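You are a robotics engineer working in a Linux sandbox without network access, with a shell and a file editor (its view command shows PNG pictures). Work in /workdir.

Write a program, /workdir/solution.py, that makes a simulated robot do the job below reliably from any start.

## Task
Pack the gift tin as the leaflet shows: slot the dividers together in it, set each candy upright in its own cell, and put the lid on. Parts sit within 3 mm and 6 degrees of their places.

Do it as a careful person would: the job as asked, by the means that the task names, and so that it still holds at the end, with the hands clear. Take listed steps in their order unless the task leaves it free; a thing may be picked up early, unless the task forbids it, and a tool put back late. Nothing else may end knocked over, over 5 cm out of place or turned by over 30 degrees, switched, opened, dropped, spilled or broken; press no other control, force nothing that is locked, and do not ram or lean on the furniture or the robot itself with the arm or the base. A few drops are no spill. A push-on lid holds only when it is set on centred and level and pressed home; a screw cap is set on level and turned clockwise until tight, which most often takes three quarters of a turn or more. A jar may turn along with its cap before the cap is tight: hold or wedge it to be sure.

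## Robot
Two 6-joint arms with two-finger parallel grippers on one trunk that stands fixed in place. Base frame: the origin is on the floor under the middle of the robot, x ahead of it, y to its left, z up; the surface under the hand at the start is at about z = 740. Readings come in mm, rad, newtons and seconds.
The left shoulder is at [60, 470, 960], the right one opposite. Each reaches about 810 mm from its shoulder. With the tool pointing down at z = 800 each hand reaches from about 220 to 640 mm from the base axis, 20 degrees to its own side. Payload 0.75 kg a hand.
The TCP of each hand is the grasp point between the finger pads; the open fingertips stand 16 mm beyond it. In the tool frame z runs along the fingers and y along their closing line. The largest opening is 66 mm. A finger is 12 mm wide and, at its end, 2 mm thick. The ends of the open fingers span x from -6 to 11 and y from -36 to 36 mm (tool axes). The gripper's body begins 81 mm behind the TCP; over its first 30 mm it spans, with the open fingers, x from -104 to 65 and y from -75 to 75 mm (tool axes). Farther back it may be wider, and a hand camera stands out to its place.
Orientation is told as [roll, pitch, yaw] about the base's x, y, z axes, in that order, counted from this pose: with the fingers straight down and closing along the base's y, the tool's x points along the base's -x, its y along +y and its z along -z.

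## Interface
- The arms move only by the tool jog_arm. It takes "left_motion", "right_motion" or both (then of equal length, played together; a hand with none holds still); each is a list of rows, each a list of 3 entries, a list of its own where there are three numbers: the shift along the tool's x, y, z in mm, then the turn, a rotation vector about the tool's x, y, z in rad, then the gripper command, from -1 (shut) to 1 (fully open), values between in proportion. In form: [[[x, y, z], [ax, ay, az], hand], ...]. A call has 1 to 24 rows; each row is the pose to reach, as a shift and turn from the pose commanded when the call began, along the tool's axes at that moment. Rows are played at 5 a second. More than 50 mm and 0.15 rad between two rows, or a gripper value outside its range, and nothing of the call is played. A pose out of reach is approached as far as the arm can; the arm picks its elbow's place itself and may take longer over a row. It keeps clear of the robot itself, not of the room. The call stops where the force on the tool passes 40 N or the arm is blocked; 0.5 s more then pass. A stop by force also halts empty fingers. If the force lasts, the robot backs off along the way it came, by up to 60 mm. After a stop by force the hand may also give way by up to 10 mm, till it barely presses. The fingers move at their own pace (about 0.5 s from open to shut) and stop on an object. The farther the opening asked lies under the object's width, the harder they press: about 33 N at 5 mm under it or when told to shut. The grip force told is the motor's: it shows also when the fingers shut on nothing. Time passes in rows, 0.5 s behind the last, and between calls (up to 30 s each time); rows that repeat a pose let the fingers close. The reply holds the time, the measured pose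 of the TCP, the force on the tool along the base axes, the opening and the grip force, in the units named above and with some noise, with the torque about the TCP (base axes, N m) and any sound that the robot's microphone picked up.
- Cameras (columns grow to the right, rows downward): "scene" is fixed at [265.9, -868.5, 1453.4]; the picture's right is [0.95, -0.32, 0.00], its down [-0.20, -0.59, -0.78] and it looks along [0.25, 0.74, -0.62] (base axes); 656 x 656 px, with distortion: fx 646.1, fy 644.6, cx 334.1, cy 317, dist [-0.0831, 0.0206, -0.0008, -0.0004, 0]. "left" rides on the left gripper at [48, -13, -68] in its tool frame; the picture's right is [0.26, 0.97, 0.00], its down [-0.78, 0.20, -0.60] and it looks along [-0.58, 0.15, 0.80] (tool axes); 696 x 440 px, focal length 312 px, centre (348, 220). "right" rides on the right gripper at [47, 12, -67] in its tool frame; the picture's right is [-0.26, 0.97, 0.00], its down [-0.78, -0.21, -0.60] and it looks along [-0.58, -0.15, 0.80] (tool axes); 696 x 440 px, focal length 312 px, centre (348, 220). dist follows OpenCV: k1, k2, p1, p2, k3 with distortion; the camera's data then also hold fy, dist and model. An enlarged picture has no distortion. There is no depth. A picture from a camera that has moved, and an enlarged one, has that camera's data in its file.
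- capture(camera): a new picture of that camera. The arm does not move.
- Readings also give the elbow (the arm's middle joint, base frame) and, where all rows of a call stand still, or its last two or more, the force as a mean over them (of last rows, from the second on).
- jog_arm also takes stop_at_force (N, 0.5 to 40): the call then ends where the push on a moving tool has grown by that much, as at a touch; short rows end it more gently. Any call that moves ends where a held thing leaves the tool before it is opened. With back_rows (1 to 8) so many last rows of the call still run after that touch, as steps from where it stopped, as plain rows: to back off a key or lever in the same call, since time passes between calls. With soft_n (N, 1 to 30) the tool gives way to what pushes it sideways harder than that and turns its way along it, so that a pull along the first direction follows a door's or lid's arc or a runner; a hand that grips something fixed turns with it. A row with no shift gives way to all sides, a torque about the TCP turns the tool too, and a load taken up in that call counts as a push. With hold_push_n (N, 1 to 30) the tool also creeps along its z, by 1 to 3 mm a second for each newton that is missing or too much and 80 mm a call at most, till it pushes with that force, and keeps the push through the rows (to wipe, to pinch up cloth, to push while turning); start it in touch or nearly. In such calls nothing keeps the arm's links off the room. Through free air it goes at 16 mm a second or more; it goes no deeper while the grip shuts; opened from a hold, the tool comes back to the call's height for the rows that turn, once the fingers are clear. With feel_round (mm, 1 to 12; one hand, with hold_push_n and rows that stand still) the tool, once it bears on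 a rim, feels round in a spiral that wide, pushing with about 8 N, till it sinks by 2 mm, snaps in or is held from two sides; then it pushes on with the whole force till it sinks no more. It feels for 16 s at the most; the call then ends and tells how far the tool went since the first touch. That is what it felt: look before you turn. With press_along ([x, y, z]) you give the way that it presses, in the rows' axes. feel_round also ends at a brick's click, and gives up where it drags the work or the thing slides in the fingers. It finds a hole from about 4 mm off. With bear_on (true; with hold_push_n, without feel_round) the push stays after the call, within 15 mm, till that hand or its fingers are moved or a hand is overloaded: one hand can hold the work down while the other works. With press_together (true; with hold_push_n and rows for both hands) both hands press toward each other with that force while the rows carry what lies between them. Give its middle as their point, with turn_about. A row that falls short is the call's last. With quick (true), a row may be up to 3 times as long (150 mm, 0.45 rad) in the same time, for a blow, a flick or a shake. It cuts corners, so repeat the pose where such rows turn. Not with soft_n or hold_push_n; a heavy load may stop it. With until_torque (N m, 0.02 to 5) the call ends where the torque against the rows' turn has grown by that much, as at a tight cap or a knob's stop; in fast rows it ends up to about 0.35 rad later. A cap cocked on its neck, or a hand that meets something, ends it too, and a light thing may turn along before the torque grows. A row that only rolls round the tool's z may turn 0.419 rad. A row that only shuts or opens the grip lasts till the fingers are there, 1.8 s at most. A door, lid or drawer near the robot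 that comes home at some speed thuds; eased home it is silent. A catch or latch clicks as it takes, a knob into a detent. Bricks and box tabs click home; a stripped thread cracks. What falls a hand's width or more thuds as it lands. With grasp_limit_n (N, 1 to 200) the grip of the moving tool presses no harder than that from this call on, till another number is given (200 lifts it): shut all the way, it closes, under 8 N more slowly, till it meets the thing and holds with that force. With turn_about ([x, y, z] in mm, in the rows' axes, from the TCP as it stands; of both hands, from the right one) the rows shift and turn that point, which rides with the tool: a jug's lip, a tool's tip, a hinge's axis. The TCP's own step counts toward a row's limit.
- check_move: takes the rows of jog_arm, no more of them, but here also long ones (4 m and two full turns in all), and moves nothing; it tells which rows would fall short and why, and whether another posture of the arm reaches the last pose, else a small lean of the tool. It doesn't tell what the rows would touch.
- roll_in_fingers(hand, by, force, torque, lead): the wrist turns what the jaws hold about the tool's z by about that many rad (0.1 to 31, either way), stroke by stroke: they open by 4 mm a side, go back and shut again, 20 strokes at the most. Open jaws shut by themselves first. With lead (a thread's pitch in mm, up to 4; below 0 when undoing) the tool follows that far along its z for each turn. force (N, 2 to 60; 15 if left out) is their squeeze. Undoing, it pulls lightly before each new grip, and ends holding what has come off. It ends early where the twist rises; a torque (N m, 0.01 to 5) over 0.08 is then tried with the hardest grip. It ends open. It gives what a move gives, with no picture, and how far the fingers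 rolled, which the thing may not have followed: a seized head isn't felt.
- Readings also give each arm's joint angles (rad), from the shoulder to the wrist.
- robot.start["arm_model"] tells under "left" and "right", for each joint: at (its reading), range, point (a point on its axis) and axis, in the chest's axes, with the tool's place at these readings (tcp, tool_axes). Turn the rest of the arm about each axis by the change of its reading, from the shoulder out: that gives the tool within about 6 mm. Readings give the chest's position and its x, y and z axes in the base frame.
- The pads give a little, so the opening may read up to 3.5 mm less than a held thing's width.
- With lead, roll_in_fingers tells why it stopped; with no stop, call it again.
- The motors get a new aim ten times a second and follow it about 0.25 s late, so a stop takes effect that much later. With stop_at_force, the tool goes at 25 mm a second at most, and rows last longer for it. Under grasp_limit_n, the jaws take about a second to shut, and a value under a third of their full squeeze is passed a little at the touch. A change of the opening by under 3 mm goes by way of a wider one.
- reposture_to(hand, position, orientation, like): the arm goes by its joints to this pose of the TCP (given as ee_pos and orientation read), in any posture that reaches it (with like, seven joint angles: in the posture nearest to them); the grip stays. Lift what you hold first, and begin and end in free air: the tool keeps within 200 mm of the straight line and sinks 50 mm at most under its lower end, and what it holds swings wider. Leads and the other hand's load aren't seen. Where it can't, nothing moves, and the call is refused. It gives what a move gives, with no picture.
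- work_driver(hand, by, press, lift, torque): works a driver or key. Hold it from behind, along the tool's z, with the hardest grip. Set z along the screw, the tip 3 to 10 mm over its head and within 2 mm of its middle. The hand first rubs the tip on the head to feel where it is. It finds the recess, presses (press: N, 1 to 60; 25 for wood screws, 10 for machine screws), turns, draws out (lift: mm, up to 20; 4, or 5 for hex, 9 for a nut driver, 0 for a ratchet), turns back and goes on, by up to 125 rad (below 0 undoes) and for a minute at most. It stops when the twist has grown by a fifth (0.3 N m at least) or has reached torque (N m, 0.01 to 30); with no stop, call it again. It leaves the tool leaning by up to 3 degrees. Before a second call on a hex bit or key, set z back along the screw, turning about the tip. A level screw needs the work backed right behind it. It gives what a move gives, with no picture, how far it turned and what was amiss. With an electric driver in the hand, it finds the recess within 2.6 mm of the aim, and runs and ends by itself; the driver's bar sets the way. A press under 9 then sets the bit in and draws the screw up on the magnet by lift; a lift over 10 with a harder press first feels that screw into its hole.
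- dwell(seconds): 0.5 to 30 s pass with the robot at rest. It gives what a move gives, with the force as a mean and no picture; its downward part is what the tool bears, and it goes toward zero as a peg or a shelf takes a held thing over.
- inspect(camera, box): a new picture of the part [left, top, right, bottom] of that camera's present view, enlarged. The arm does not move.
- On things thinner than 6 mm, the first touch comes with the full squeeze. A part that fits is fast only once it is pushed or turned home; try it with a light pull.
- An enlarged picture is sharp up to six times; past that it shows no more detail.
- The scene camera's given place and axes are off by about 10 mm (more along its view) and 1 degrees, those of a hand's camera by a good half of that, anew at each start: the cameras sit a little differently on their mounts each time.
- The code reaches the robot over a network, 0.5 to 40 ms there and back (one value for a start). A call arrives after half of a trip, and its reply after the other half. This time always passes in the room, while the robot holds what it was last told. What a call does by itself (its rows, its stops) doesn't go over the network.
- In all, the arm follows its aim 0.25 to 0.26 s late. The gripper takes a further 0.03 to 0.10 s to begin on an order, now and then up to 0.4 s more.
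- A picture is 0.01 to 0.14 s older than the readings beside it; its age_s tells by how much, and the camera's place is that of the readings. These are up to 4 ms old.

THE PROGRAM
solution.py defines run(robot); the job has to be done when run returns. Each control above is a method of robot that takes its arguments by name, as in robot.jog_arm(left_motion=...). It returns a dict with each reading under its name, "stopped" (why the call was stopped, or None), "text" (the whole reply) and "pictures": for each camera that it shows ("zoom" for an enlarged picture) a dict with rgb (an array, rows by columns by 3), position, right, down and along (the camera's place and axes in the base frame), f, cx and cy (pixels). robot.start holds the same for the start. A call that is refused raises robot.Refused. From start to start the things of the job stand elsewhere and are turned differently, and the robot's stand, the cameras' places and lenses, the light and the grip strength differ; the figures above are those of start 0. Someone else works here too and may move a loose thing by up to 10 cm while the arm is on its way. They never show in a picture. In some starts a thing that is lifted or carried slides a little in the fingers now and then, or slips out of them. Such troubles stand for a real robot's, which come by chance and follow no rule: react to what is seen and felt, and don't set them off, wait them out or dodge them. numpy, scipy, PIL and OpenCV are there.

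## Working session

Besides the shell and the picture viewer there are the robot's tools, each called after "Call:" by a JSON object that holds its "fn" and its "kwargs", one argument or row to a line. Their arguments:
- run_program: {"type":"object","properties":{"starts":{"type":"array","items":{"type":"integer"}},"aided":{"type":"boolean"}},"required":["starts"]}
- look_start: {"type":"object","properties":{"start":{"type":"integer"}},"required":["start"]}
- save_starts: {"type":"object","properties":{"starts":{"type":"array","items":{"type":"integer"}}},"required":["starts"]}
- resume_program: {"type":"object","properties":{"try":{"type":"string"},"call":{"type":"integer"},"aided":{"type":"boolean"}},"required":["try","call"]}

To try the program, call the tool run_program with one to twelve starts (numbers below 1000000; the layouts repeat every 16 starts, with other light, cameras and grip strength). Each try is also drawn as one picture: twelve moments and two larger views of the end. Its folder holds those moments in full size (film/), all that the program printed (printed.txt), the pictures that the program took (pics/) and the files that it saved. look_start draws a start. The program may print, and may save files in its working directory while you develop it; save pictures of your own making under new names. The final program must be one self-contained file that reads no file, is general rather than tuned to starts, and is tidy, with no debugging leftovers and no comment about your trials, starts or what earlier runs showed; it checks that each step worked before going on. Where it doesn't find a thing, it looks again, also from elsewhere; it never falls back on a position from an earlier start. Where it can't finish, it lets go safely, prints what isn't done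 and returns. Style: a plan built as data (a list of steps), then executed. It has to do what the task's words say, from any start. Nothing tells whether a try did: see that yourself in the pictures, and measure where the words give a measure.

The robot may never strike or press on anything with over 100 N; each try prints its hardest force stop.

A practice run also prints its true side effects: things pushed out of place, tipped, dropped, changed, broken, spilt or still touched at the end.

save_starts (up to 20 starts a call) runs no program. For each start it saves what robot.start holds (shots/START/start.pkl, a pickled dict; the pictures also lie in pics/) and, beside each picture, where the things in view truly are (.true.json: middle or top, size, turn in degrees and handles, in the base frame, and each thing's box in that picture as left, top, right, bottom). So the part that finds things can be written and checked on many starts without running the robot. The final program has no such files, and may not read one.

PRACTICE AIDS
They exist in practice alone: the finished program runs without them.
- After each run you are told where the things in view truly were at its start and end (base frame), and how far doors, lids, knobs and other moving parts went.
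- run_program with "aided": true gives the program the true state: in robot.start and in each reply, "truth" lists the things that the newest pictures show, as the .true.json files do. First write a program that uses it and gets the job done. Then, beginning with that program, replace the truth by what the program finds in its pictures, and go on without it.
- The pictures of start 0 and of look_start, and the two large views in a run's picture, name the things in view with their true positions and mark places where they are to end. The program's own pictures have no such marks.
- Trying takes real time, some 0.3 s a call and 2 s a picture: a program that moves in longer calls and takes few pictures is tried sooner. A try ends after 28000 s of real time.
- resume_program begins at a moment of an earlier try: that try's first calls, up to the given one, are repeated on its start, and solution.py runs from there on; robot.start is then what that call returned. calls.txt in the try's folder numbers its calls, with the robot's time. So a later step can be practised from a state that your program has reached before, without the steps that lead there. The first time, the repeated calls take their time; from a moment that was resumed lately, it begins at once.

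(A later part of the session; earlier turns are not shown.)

```bash
cd /workdir && cmp solution.py tmp/final_A.py && wc -l solution.py && ls src && ls runs | tail -15 && cat tmp/ends.py && cat tmp/e040.txt
```

```text
2102 solution.py
p1_geometry.py
p2_arm.py
p3_vision.py
p4_parts.py
p5_calibration.py
p6_world.py
p6z_planner.py
p7_job.py
p8_job.py
039_start109
039_start111
039_start94
040_start2000
040_start2001
040_start2002
040_start2003
040_start2004
040_start2005
040_start2006
040_start2007
040_start2012
040_start2013
040_start2014
040_start2015
# order: tin, short, long, short, long, P, D, C, P, T, P, C, D, P, lid  (x y yaw), copied from the run's report
import numpy as np,sys
ORDER='tin S L S L P D C P T P C D P lid'.split()
CELLS={'P':{(-1,1),(-1,0),(1,0),(1,-1)},'C':{(1,1),(-1,-1)},'D':{(0,1),(0,-1)},'T':{(0,0)}}
for line in open(sys.argv[1]):
    s,*v=line.split(); v=np.array(v,float).reshape(-1,3); assert len(v)==15,s
    ref=v[:5]; c=np.mean([v[0,:2],v[14,:2],(v[1,:2]+v[3,:2])/2,(v[2,:2]+v[4,:2])/2],0)
    yaw=v[0,2]+np.mean(((v[[0,1,2,3,4,14],2]-v[0,2]+45)%90-45))
    res=[]
    for cc,yy in((v[0,:2],v[0,2]),(c,yaw)):
        a=np.radians(yy); R=np.array([[np.cos(a),np.sin(a)],[-np.sin(a),np.cos(a)]]); E=[]; Y=[]; got={k:set() for k in CELLS}
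        for k,p in zip(ORDER[1:],v[1:]):
            q=R@(p[:2]-cc); pitch=np.array([176/3,160/3])/(2 if k in 'SL' else 1); n=np.round(q/pitch); E.append((np.linalg.norm(q-n*pitch),k,tuple(n.astype(int).tolist())))
            if k in CELLS: got[k].add(tuple(n.astype(int).tolist()))
            if k!='T': Y.append(abs((p[2]-yy-90*(k=='S')+90)%180-90))
        res.append('%.1f mm (%s %s) %.1f deg'%(*max(E),max(Y)))
    print(s,'cells ok' if got==CELLS else 'CELLS WRONG','| vs tin:',res[0],'| vs mean of tin, lid, dividers:',res[1])
2000 339 -34 -174 310 -37 -84 341 -60 -174 367 -31 96 336 -7 -174 281 -39 5 345 -87 7 392 26 8 397 -27 5 338 -33 153 276 12 -174 286 -92 6 334 19 -174 402 -81 7 339 -33 -174
2001 347 -47 2 376 -46 92 345 -21 2 317 -48 93 348 -74 2 287 1 -174 346 5 2 404 7 3 289 -51 -178 347 -48 -128 408 -101 -178 290 -104 -178 349 -101 2 406 -48 0 346 -47 -178
2002 361 -27 8 332 -31 -82 365 -53 -172 390 -23 98 357 -1 -172 301 -35 -173 354 25 8 309 -88 -172 419 -18 -173 361 -26 -105 295 18 8 411 33 10 368 -79 7 425 -72 -171 361 -27 -172
2003 361 3 108 370 -25 -162 386 11 -72 352 31 -162 336 -5 -72 330 -70 107 411 20 109 430 -36 -70 343 58 108 362 4 8 380 -54 108 291 42 -71 310 -14 109 394 76 -73 361 3 108
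2004 357 0 -176 328 -2 -86 359 -26 -176 386 3 94 355 27 4 415 4 -179 354 54 4 303 -57 7 419 -49 7 356 1 -152 299 -5 -178 412 58 5 362 -52 3 294 50 -175 356 0 -176
2005 342 6 -93 340 -23 176 368 5 87 344 36 177 316 8 87 398 62 -94 395 2 87 292 67 -93 285 -48 87 341 5 -67 339 -52 -94 391 -54 -92 288 10 -93 345 66 86 341 6 -93
2006 353 -3 2 323 -4 -88 353 -29 -178 382 -2 92 351 24 2 411 0 -175 354 -56 2 409 54 -173 291 48 179 352 -2 -106 414 -54 -180 297 -57 -177 351 51 -177 296 -5 -177 352 -2 2
2007 351 51 179 321 52 -91 350 24 -1 380 50 89 351 77 -1 292 104 -1 351 105 -178 410 103 -179 409 49 -177 351 52 104 292 51 179 292 -1 -2 350 -3 177 408 -5 1 351 51 -1
2012 346 47 -85 349 17 -175 373 48 96 343 75 -176 320 44 95 340 104 95 293 41 -84 287 99 -86 394 109 94 345 45 -115 351 -12 -85 405 -6 -83 400 52 -84 300 -17 94 345 47 95
2013 354 2 -106 345 -26 -16 379 -6 74 362 30 164 328 9 74 336 -53 75 404 -14 74 389 -68 -104 286 -39 -107 354 2 -171 371 58 73 318 72 -106 302 17 -106 421 43 -106 353 2 74
2014 354 -2 -88 355 -31 -178 380 -1 92 353 28 -178 327 -3 92 405 58 -88 407 -1 -88 299 55 92 355 -60 -88 352 -2 149 303 -62 92 409 -59 -88 301 -4 -88 351 56 -88 353 -1 92
2015 348 46 -1 318 46 88 347 19 -1 376 45 89 348 72 -1 288 47 179 348 100 179 407 97 180 290 101 179 347 45 -49 406 45 -1 289 -7 179 347 -8 0 405 -7 -2 348 46 179
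```

```bash
cd /workdir && wc -l src/*.py && cat src/p8_job.py
```

```text
   136 src/p1_geometry.py
   297 src/p2_arm.py
   254 src/p3_vision.py
   283 src/p4_parts.py
    81 src/p5_calibration.py
   226 src/p6_world.py
   127 src/p6z_planner.py
   357 src/p7_job.py
   382 src/p8_job.py
  2143 total
# ----------------------------------------------------------------------------------- the job

# Where successive attempts aim, in mm from the measured place.
SIDESTEPS = ((0, 0), (0, 0), (0, 1.5), (0, -1.5), (4, 0), (-4, 0), (0, 3), (0, -3), (8, 0), (-8, 0))
LID_SIDESTEPS = ((0, 0), (0, 0), (2, 0), (-2, 0), (0, 2), (0, -2), (2, 2), (-2, -2), (2, -2), (-2, 2))


class Packer(Workcell):

    def hover(self, transfer):
        transfer.arm.opening = transfer.opening
        self.travel(transfer.arm, raised(transfer.part.pose @ transfer.grip, HANDLING[transfer.part.kind].hover))

    def lose_sight(self, transfer):
        """Shun this grip; a candy that was thought to be packed has to be sought anew."""
        transfer.arm.snags.append(transfer.part.pose @ transfer.grip)
        if transfer.part.packed and transfer.part.kind in CANDIES:
            self.parts.remove(transfer.part)

    def locate(self, transfer):
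        """Measure a part for its grip, and stand over it with open fingers."""
        arm, part, before = transfer.arm, transfer.part, transfer.part.pose
        from_hover = part.kind in CANDIES and not part.toppled
        self.park(self.other(arm))
        for _ in range(3):
            expected = part.pose
            if from_hover:
                self.hover(transfer)
                view = arm.look()
            elif part.toppled:
                view = self.top_view(arm, part.surroundings(), CLOSE)
            else:
                arm.opening = FULL_OPENING
                view = self.overview(arm, part.pose @ transfer.grip, apply(part.pose, part.hull() * (1.1, 1, 1)))
            if not self.sight(part, view):
                self.lose_sight(transfer)
                raise Trouble(f'the {part.kind} is not where it was')
            if apart(part.pose, expected) < 8:
                break
        if not from_hover:
            self.hover(transfer)
        if part.packed and part.kind in CANDIES:
            measured = part.pose
            self.move_tin(frame(measured[:3, 3] - before[:3, 3]) @ self.tin.pose)
            part.pose = measured

    def pick(self, transfer):
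        arm, part, handling = transfer.arm, transfer.part, HANDLING[transfer.part.kind]
        self.locate(transfer)
        grip = part.pose @ transfer.grip
        arm.poise(grip, handling.hover, 0.7 * DEG)
        if not arm.glide(grip) and arm.tool[2, 3] > grip[2, 3] + 3:
            arm.snags.append(grip)
            raise Trouble(f'the fingers met something on the way to the {part.kind}')
        before = arm.tool  # dev
        arm.set_opening(0, grasp_limit_n=handling.squeeze)
        LOG('   gripped', part.kind, arm.width, twist(inv(grip) @ before) * (1, 1, 1, 57, 57, 57), twist(inv(before) @ arm.tool)[:3])
        if not holds(arm, part, firmly=True):
            arm.snags.append(grip)
            raise Trouble(f'the {part.kind} is not well in the fingers')
        transfer.origin, transfer.grip = copy.copy(part), centred(inv(part.pose) @ arm.tool, part.kind)
        part.place, self.held = None, transfer
        arm.rise(45 if in_tin(part, self.parts) else 25)

    def release(self):
        held, self.held = self.held, None
        pose = levelled(held.arm.tool @ inv(held.grip), held.goal[2, 3])
        if held.part is self.tin:
            self.move_tin(pose)
        held.part.pose, held.part.place = pose, held.place
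        LOG('   put', held.part.kind, twist(inv(held.goal) @ held.arm.tool @ inv(held.grip)) * (1, 1, 1, 57, 57, 57), held.arm.load)
        if held.arm.load > 1.5 and (held.part.kind not in CANDIES or held.place is None):
            held.arm.shift((0, 0, min(held.arm.load, 20)))
        held.arm.set_opening(HANDLING[held.part.kind].release)
        held.arm.rise(50)

    def destination(self):
        """The tool pose that brings the held part to its goal."""
        if self.held.place is not None:
            self.held.goal = self.tin.pose @ self.held.place
        return self.held.goal @ self.held.grip

    def set_down(self, _attempt):
        """Stand the held part on the table or the tray."""
        arm, final = self.held.arm, self.destination()
        self.travel(arm, raised(final, 24))
        arm.poise(final, 24, 0.7 * DEG)
        arm.glide(raised(final, -3), 2.5)
        if arm.tool[2, 3] > final[2, 3] + 6:
            raise Trouble(f'the {self.held.part.kind} met something on the way down')

    def set_in_cell(self, attempt):
        """Lower a candy into its cell; one that is only being put right needs no new sight of the tin."""
        arm, rise, afresh = self.held.arm, TIN_HEIGHT + 10, attempt > 0 or not self.held.origin.packed
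        if afresh:
            self.behold_tin(arm, self.destination())
        self.travel(arm, raised(self.destination(), rise))
        if self.held.grip[2, 0] > -0.1:
            self.sight_held()
        if afresh:
            before = self.tin.pose  # dev
            self.sight_tin(arm.look(), 0.5)
            LOG('   hover', twist(inv(before @ self.held.place) @ self.tin.pose @ self.held.place) * (1, 1, 1, 57, 57, 57))
        final = self.destination()
        arm.poise(final, rise, 0.7 * DEG)
        arm.glide(raised(final, 2.5), 2.5)
        if arm.tool[2, 3] > final[2, 3] + 6:
            raise Trouble(f'the {self.held.part.kind} met something on the way down')
        arm.trim(final, 0.5, onward=False)

    def astray(self, goal):
        """How far the ends of the held divider lie to the side of a goal."""
        offset = twist(inv(goal) @ self.held.arm.tool @ inv(self.held.grip))
        return abs(offset[1]) + abs(offset[5]) * (TIN[0] if self.held.part.kind == 'long divider' else CELL[1] / 2)

    def lower_askew(self, final, height, force, skew=22):
        """Take the held divider down past the rim, turned so that its ends clear the walls.

        Returns the roll, in degrees, that turns it square again.
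        """
        arm, rise = self.held.arm, TIN_HEIGHT + 26
        self.travel(arm, raised(final, rise))
        arm.poise(final, rise, 0.4 * DEG)
        arm.glide(raised(final, TIN_HEIGHT + 13))
        ENDS(self, 'rim')
        error, roll = gap(final, arm.tool)[5] / DEG, -math.copysign(skew, arm.q[5])
        arm.shift((0, 0, 0), (roll, roll))
        arm.glide(raised(final, height), force)
        return -roll - error

    def level_divider(self):
        """Press the held divider on what is under it, so that it lies level in the fingers again."""
        arm, final = self.held.arm, self.destination()
        ground = 0 if self.held.part.kind == 'long divider' else DIVIDER_HEIGHT
        self.lower_askew(final, ground - 8, 5, 30)
        ENDS(self, 'levelled')
        arm.rise(50)

    def slot_in(self, attempt):
        """Lower a divider askew past the rim, then square into its slots; each attempt aims anew."""
        arm = self.held.arm
        if attempt % 2:
            self.level_divider()
        self.behold_tin(arm, self.destination())
        self.destination()
        aim = self.held.goal @ frame((*SIDESTEPS[attempt % len(SIDESTEPS)], 0))
        final = aim @ self.held.grip
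        arm.shift((0, 0, 0), [self.lower_askew(final, TIN_HEIGHT - 7, 3)] * 2)
        ENDS(self, 'inside')
        arm.glide(raised(final, 22))
        ENDS(self, 'gate')
        along = (inv(aim) @ arm.tool @ inv(self.held.grip))[0, 3]
        arm.trim(aim @ frame((along, 0, 0)) @ self.held.grip)
        ENDS(self, 'trimmed')
        if self.astray(aim) > 2.2:
            raise Trouble('the divider is off its slots')
        if not arm.glide(raised(final, 11), 2.2, 2):
            ENDS(self, 'caught')
            arm.shift((0, 0, 0), 1.5 * np.array([1, 1, -1, -1, 0, 0]))
            ENDS(self, 'wiggled')
        arm.glide(raised(final, -3), 5)
        ENDS(self, 'touch')
        if arm.tool[2, 3] > final[2, 3] + 5.5:
            raise Trouble('the divider does not go in')
        arm.glide(raised(final, -5), 7)
        ENDS(self, 'home')
        self.sight_tin(arm.look(), 1)
        self.destination()
        ENDS(self, 'seen')
        if self.astray(self.held.goal) > 3.5:
            raise Trouble('the divider went past its slots')

    def press_on(self, attempt):
        """Set the lid on the tin, which is seen through its window, and press it home."""
        arm, rise = self.held.arm, 36
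        self.sight_held()
        if attempt or self.held.part.tries > 1:
            self.behold_tin(arm, self.destination())
        self.travel(arm, raised(self.destination(), rise))
        self.sight_held()
        before = self.tin.pose  # dev
        self.sight_tin(arm.look(), 0.5)
        LOG('   hover', twist(inv(before) @ self.tin.pose) * (1, 1, 1, 57, 57, 57))
        final = frame((*LID_SIDESTEPS[attempt % len(LID_SIDESTEPS)], 0)) @ self.destination()
        arm.poise(final, rise, 0.4 * DEG)
        arm.glide(raised(final, 16))
        arm.trim(final)
        LIDLOG(self, 'trimmed')
        arm.glide(raised(final, -4), 5, 3)
        LIDLOG(self, 'touch')
        if arm.tool[2, 3] > final[2, 3] + 2:
            arm.shift((0, 0, 0), 2 * np.array([1, 1, -1, -1, 0, 0]))
            arm.glide(raised(final, -4), 7, 2)
            LIDLOG(self, 'wiggled')
        self.sight_held()
        LIDLOG(self, 'seen')
        offset = self.offset(self.held.part, self.held.place)
        if offset[2] > 4 or norm(offset[3:5]) > 2.5 * DEG:
            raise Trouble('the lid rests on the rim')
        arm.glide(raised(final, -20), 15)
        LIDLOG(self, 'pressed')

    def carry_out(self, transfer):
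        if transfer is None:
            raise Trouble('no grip reaches both places')
        kind = transfer.part.kind
        LOG('transfer', transfer.arm.side, kind, transfer.part.pose[:2, 3], '->', transfer.goal[:2, 3], 'lean', round(-math.degrees(math.asin(transfer.grip[2, 0]))), transfer.arm.joints(transfer.goal @ transfer.grip))
        if kind == 'lid' and transfer.part.tries == 1:      # once in the hand, it hides much of the tin
            self.behold_tin(transfer.arm, transfer.goal @ transfer.grip)
        self.pick(transfer)
        lower = (self.set_down if transfer.place is None else self.set_in_cell if kind in CANDIES
                 else self.press_on if kind == 'lid' else self.slot_in)
        for attempt in range(12):
            try:
                lower(attempt)
                return self.release()
            except Trouble as trouble:
                LOG('TROUBLE', trouble)
                if not self.held or not holds(transfer.arm, transfer.part):
                    raise
                transfer.arm.rise(50)
                if isinstance(trouble, TinMissing):
                    self.calibrate(self.other(transfer.arm), 2)
        raise Trouble(f'the {kind} cannot be set down')

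    def bring_tin(self):
        """Take the tin to where both arms reach into it."""
        station = stations(self.tin, self.arms, self.parts)[0]
        if station is self.tin.pose:
            return
        for candy in in_the_way(station, self.parts):
            self.carry_out(plan_restaging(self.arms, candy, [], self.parts, [Part('tin', station)]))
        self.carry_out(plan_transfer(self.arms, self.tin, [station], self.parts))
        for arm in self.arms:
            self.calibrate(arm, 5)

    def check(self, transfer):
        """Measure a part that has just been packed."""
        arm, part = transfer.arm, transfer.part
        if part.kind != 'lid':
            self.audit(arm, [part])
        elif not self.sight(part, self.overview(arm, part.pose @ transfer.grip, apply(part.pose, part.hull()))):
            raise Trouble('the lid is not on the tin')
        HOOK('packed', self, transfer)

    def make_ready(self, kind):
        """The loose parts of a kind that can be packed; strays leave the tin, and a toppled one is stood up."""
        for _ in range(8):
            ready = [part for part in self.loose(kind) if not part.toppled]
            strays = [part for part in self.loose(*CANDIES) if in_tin(part, self.parts)]
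            if ready and not strays:
                return ready
            if not strays + self.loose(kind):
                raise PartMissing(f'no {kind} is in sight')
            candy = (strays + self.loose(kind))[0]
            self.carry_out(plan_restaging(self.arms, candy, [], self.parts))
            self.confirm(candy)
        raise Trouble(f'the {kind} does not stand up')

    def fill(self, kind, place):
        """See to it that a part of this kind sits at a place in the tin."""
        for _ in range(8):
            there = [part for part in self.contents() if part.kind == kind and apart(part.place, place) < 1]
            if there and self.sits(there[0]):
                return
            candidates = there or self.make_ready(kind)
            goals = turned(kind, self.tin.pose @ place)
            transfer = plan_packing(self.arms, candidates, goals, self.parts)
            if transfer is None:
                self.bring_tin()
                continue
            if apart(transfer.goal, goals[0]) < 1:
                transfer.place = inv(self.tin.pose) @ transfer.goal
                transfer.part.tries += 1
            self.carry_out(transfer)
            if transfer.part.packed:
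                self.check(transfer)
        raise Trouble(f'the {kind} cannot be brought to its place')

    def pack(self, kind, column, row):
        self.fill(kind, flat(column * CELL[0], row * CELL[1], TIN_FLOOR, 90 * DEG * (kind == 'short divider')))

    def review(self):
        """Measure all the candies in the tin, and redo their steps till none is found out of place."""
        for _ in range(6):
            candies = [part for part in self.contents() if part.kind in CANDIES]
            self.audit(self.right, candies)
            if len(candies) == len(CANDY_STEPS) and all(self.sits(candy) for candy in candies):
                return
            for _, *arguments in CANDY_STEPS:
                self.pack(*arguments)
        raise Trouble('the candies do not stay in their places')

    def close(self):
        self.fill('lid', frame((0, 0, LID_SEAT)))

    def put_back(self):
        """Stand the held part where it came from."""
        held, arm = self.held, self.held.arm
        held.goal, held.place = held.origin.pose, None
        for sidestep in (0, 1.5, -1.5, 3, -3):
            final = held.goal @ frame((0, sidestep, 0)) @ held.grip
            self.travel(arm, raised(final, 50))
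            arm.poise(final, 50, 0.4 * DEG)
            arm.glide(raised(final, -3), 5)
            if arm.tool[2, 3] < final[2, 3] + 4:
                break
        self.release()

    def note_slip(self):
        """Note where the tin or the lid has slipped from the fingers; other parts are sought anew."""
        held, self.held = self.held, None
        pose = levelled(held.arm.tool @ inv(held.grip), TABLE)
        if held.part is self.tin:
            self.move_tin(pose)
        elif held.part.kind == 'lid':
            held.part.pose = fallen(pose, self.parts)

    def clear_hands(self):
        """Put back whatever is held, and lift both hands away, open."""
        if self.held and holds(self.held.arm, self.held.part):
            self.put_back()
        elif self.held:
            self.note_slip()
        for arm in self.arms:
            if arm.opening == 0:
                arm.set_opening(arm.width + 6)
            if arm.tool[2, 3] < TABLE + 100:
                arm.rise(50)
        for arm in self.arms:
            self.park(arm)
            arm.set_opening(FULL_OPENING)

    def recover(self):
        """Let go, and look at the whole table afresh unless only the lid has to be found again."""
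        self.clear_hands()
        if self.surveyed:
            for arm in self.arms:
                arm.anchor()
            lids = [part for part in self.parts if part.kind == 'lid' and part.tries]
            if not lids or not self.find_lid(lids[0]):
                self.calibrate(self.nearest_arms(self.tin.pose)[0], 2)
                self.take_stock(self.scan())

    def perform(self, action, *arguments):
        """Do a step of the plan, starting afresh after each setback; tells whether it is done."""
        setbacks = 0
        while setbacks < 6:
            try:
                if setbacks:
                    self.recover()
                getattr(self, action)(*arguments)
                return True
            except (Trouble, self.robot.Refused, ValueError, cv2.error) as setback:
                LOG('TROUBLE!', repr(setback), not isinstance(setback, Trouble) and _tb.format_exc())
                print(f'{describe((action, *arguments))}: {setback}')
                setbacks += 2 if isinstance(setback, PartMissing) else 1
        return False


DIVIDER_STEPS = [('pack', 'long divider', 0, 0.5), ('pack', 'long divider', 0, -0.5),
                 ('pack', 'short divider', 0.5, 0), ('pack', 'short divider', -0.5, 0)]
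CANDY_STEPS = [('pack', 'praline', -1, 1), ('pack', 'praline', -1, 0),
               ('pack', 'praline', 1, 0), ('pack', 'praline', 1, -1),
               ('pack', 'chocolate', 1, 1), ('pack', 'chocolate', -1, -1),
               ('pack', 'divinity', 0, 1), ('pack', 'divinity', 0, -1),
               ('pack', 'truffle', 0, 0)]
PLAN = [('survey',), ('bring_tin',), *DIVIDER_STEPS, *CANDY_STEPS, ('review',), ('close',), ('clear_hands',)]


def describe(step):
    return ' '.join(str(word).replace('_', ' ') for word in step)


def run(robot):
    packer = Packer(robot)
    for index, step in enumerate(PLAN):
        if not packer.perform(*step):
            undone = PLAN[index:-1] if packer.perform('clear_hands') else PLAN[index:]
            print('Not done:', '; '.join(map(describe, undone)))
            return
    print('The tin is packed and closed.')
```

```bash
cd /workdir && cat runs/040_start2001/printed.txt | tail -30; ls runs/040_start2001 ; tail -60 runs/040_start2001/calls.txt | cut -c1-260
```

```text
pack praline 1 -1: the praline is not where it was
The tin is packed and closed.
calls.txt
film
film.png
pics
printed.txt
solution.py
998 1362.8 s jog_arm
999 1368.1 s jog_arm
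1000 1371.1 s jog_arm
1001 1371.1 s inspect
1002 1376.4 s jog_arm
1003 1376.4 s inspect
1004 1379.8 s jog_arm
1005 1381.3 s jog_arm
1006 1382.2 s jog_arm
1007 1383.1 s jog_arm
1008 1384.0 s jog_arm
1009 1385.0 s jog_arm
1010 1385.9 s jog_arm
1011 1386.8 s jog_arm
1012 1387.7 s jog_arm
1013 1388.8 s jog_arm
1014 1390.5 s jog_arm
1015 1390.5 s capture
1016 1397.9 s jog_arm
1017 1398.6 s jog_arm
1018 1398.6 s capture
1019 1400.8 s capture
1020 1402.4 s jog_arm
1021 1403.6 s jog_arm
1022 1404.6 s jog_arm
1023 1405.5 s jog_arm
1024 1406.4 s jog_arm
1025 1407.3 s jog_arm
1026 1408.2 s jog_arm
1027 1409.1 s jog_arm
1028 1410.1 s jog_arm
1029 1411.0 s jog_arm
1030 1411.9 s jog_arm
1031 1412.8 s jog_arm
1032 1413.7 s jog_arm
1033 1414.6 s jog_arm
1034 1415.5 s jog_arm
1035 1416.5 s jog_arm
1036 1417.4 s jog_arm
1037 1418.3 s jog_arm
1038 1419.2 s jog_arm
1039 1420.1 s jog_arm
1040 1421.8 s jog_arm
1041 1422.8 s jog_arm
1042 1423.7 s jog_arm
1043 1424.6 s jog_arm
1044 1425.5 s jog_arm
1045 1425.5 s capture
1046 1429.0 s jog_arm
1047 1430.0 s jog_arm
1048 1430.9 s jog_arm
1049 1431.8 s jog_arm
1050 1432.7 s jog_arm
1051 1434.8 s jog_arm
1052 1437.6 s jog_arm
1053 1437.6 s inspect
1054 1443.8 s jog_arm
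1055 1446.7 s jog_arm
1056 1447.9 s jog_arm
1057 1448.8 s jog_arm
```

```bash
cd /workdir && cat build.py && echo ------- && cat dev_run.py && echo ------- && cat dbg.py && echo ------ && cat tmp/fin.py && echo ----- && cat final.py
```

```text
import sys,glob,os
os.chdir('/workdir')
src=''.join(open(f).read() for f in sorted(glob.glob('src/p*.py')))
open('clean.py','w').write(src.rstrip()+'\n')
tail=''.join(open(f).read()+'\n' for f in sys.argv[1:])
open('solution.py','w').write(src.rstrip()+'\n'+('\n\n'+tail if tail else ''))
-------
# ---- development hooks
import pickle as _pk, io as _io, base64 as _b64, zlib as _zl
_LOGS=[]
def LOG(*a):
    _LOGS.append(' '.join([f'[{REC.n}]']+[str(round(x,2) if isinstance(x,float) else x) for x in a]))
def SETTLE(w,e,f=''): _LOGS.append(f'[{REC.n}] ~{w} {e*(1,1,1,57,57,57)} {f}')
def FIT(w,s,g): LOG('   fit',w,s.matched,round(s.share,2),twist(inv(g)@s.pose)*(1,1,1,57,57,57))
def truth_report(P,kind=''):
    T=REC.truth or []
    tin=[t for t in T if t['name']=='gift tin']
    if not tin or P.tin is None: return
    F=flat(*tin[0]['centre'][:2],TABLE,tin[0]['yaw']*DEG); out=[]
    if (inv(F)@P.tin.pose)[0,0]<0: F=F@HALF_TURN
    for t in T:
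        p=apply(inv(F),t['centre'])
        if t is not tin[0] and abs(p[0])<95 and abs(p[1])<90 and kind in t['name']:
            c=np.array(CELL)/(2 if 'divider' in t['name'] else 1); k=np.round(p[:2]/c); e=p[:2]-k*c
            out.append('%s%s(%.1f %.1f z%.0f y%.0f t%.0f)'%(t['name'].split()[-1 if 'pecan' in t['name'] else 0][:4],k.astype(int),*e,p[2],(t['yaw']-tin[0]['yaw']+45)%180-45,t.get('tilt',0)))
    LOG('TRUE',*out)
def HOOK(what,P,t=None):
    if what=='packed': truth_report(P,t.part.kind)
def ENDS(P,w):
    h=P.held; a=h.arm; half=DIVIDER_LENGTH[h.part.kind]/2
    e=twist(inv(h.goal)@a.tool@inv(h.grip)); LOG('  ',w,'ends %.1f %.1f along %.1f z %.1f F %.1f'%(e[1]+half*e[5],e[1]-half*e[5],e[0],e[2]+TIN_FLOOR,a.load))
class _P(_pk.Pickler):
    def persistent_id(s,o):
        if o is REC: return 'REC'
        n=getattr(o,'__name__',None)
        if isinstance(n,str) and callable(o) and globals().get(n) is o and getattr(o,'__module__',None)==Part.__module__: return n
class _U(_pk.Unpickler):
    def persistent_load(s,n): return globals()[n]
def save_state(P,i):
    st={k:v for k,v in REC.start.items() if k!='pictures'}
    st['pictures']={k:{**p,'rgb':np.zeros(p['rgb'].shape,np.uint8)} for k,p in REC.start['pictures'].items()}
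    b=_io.BytesIO(); _P(b).dump((P,i,st,REC.n))
    if type(REC.r).__name__!='Fake': open(f'state_{i:02d}_{REC.n}.txt','w').write(_b64.b64encode(_zl.compress(b.getvalue())).decode())
def run(robot):
    first=0; fails=0
    if STATE: P,first,REC.start,REC.n=_U(_io.BytesIO(_zl.decompress(_b64.b64decode(STATE)))).load()
    else: P=Packer(robot)
    try:
        for i,(action,*arguments) in enumerate(PLAN):
            if i<first or i not in STEPS: continue
            LOG('==',action,*arguments); save_state(P,i)
            if not P.perform(action,*arguments): P.perform('clear_hands'); print('NOT DONE',action,*arguments); break
    finally:
        truth_report(P)
        open('notes.txt','w').write('\n'.join(_LOGS)+'\n')
STEPS=range(99); FAILS=1; STATE=None
def LIDLOG(P,w):
    h=P.held; LOG('   lid',w,twist(inv(h.goal)@h.arm.tool@inv(h.grip))*(1,1,1,57,57,57),h.arm.load); truth_report(P,'lid')
FAILS=2
def STOCK(P): LOG('   stock',*[f'{p.kind[:4]}{"!"*p.toppled}{p.pose[:2,3].round().astype(int)}' for p in P.loose(*CANDIES)],'MISCOUNT'*P.miscounted())
FAILS=3
-------
# ---- development harness: records all replies so that a try can be replayed offline
import pickle as _pickle, time as _time, traceback as _tb
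np.set_printoptions(precision=2,suppress=True,linewidth=170)
class _Rec:
    def __init__(s,robot):
        s.r=robot; s.start=robot.start; s.Refused=robot.Refused; s.log=[('start',{},s.strip(robot.start))]; s.truth=robot.start.get('truth'); s.n=0
    def strip(s,r):
        r=dict(r)
        if 'pictures' in r: r['pictures']={k:{a:b for a,b in p.items() if a!='rgb'} for k,p in r['pictures'].items()}
        return r
    def __getattr__(s,name):
        def call(**k):
            r=getattr(s.r,name)(**k); s.n+=1; s.log.append((name,k,s.strip(r)))
            if r.get('truth'): s.truth=r['truth']
            return r
        return call
_run=run
def run(robot):
    global REC
    REC=_Rec(robot); t=_time.process_time()
    try: _run(REC)
    except Exception: print(_tb.format_exc()[-420:])
    finally:
        if type(robot).__name__!='Fake': _pickle.dump(REC.log,open('log.pkl','wb'))
        print('calls',REC.n,'pics',sum(n in('capture','inspect') for n,_,_ in REC.log),'cpu',round(_time.process_time()-t))
------
import glob,re,sys,numpy as np
for d in sorted(glob.glob('/workdir/runs/'+sys.argv[1]+'_*')):
    L=open(d+'/notes.txt').read().split('\n'); last=[l for l in L if ' TRUE' in l][-1].replace('[',' ').replace(']',' ')
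    M=re.findall(r'(\w+) +(-?\d) +(-?\d) \((\S+) (\S+) z(\S+) y(\S+) t(\S+)\)',last)
    e=[(np.hypot(float(m[3]),float(m[4])),m[0],m[1],m[2]) for m in M]; y=[abs(float(m[6])) for m in M if m[0] in('pral','choc','divi')]
    n=lambda w:sum(w in l for l in L)
    print(d[-3:],len(M),'worst',['%.1f %s %s %s'%x for x in sorted(e)[::-1][:3]],'yaw',max(y,default=0),'transfers',n('transfer'),'trouble',n('TROUBLE '),n('TROUBLE!'))
-----
import glob,re,os,ast
os.chdir('/workdir')
src=''.join(open(f).read() for f in sorted(glob.glob('src/p*.py')))
keep=[l for l in src.split('\n') if not re.match(r'\s*(LOG|SETTLE|FIT|ENDS|HOOK|LIDLOG|STOCK)\(',l) and not l.endswith('# dev')]
out='\n'.join(keep).rstrip()+'\n'; tree=ast.parse(out); open('solution.py','w').write(out)
import builtins
names={n.id for n in ast.walk(tree) if isinstance(n,ast.Name) and isinstance(n.ctx,ast.Load)}
attrs={n.attr for n in ast.walk(tree) if isinstance(n,ast.Attribute) and isinstance(n.ctx,ast.Load)}
strs={n.value for n in ast.walk(tree) if isinstance(n,ast.Constant) and isinstance(n.value,str)}
stored={n.id for n in ast.walk(tree) if isinstance(n,ast.Name) and isinstance(n.ctx,ast.Store)}
defs={n.name for n in ast.walk(tree) if isinstance(n,(ast.FunctionDef,ast.ClassDef))}
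args={n.arg for n in ast.walk(tree) if isinstance(n,ast.arg)}|{n.name for n in ast.walk(tree) if isinstance(n,ast.ExceptHandler)}
imps={(a.asname or a.name) for n in ast.walk(tree) if isinstance(n,(ast.Import,ast.ImportFrom)) for a in n.names}
print('undefined',names-stored-defs-args-imps-set(dir(builtins)))
print('unused',(stored|defs|imps)-names-attrs-strs-{'_','run','__init__'})
for f in ast.walk(tree):
    if isinstance(f,ast.FunctionDef):
        u={n.id for n in ast.walk(f) if isinstance(n,ast.Name) and isinstance(n.ctx,ast.Store)}|{a.arg for a in f.args.args}
        u-={n.id for n in ast.walk(f) if isinstance(n,ast.Name) and isinstance(n.ctx,ast.Load)}|{'_','self'}
        if u: print('unused local',f.name,u)
print('lines',len(keep),'long',[(i+1,len(l)) for i,l in enumerate(keep) if len(l)>120])
```

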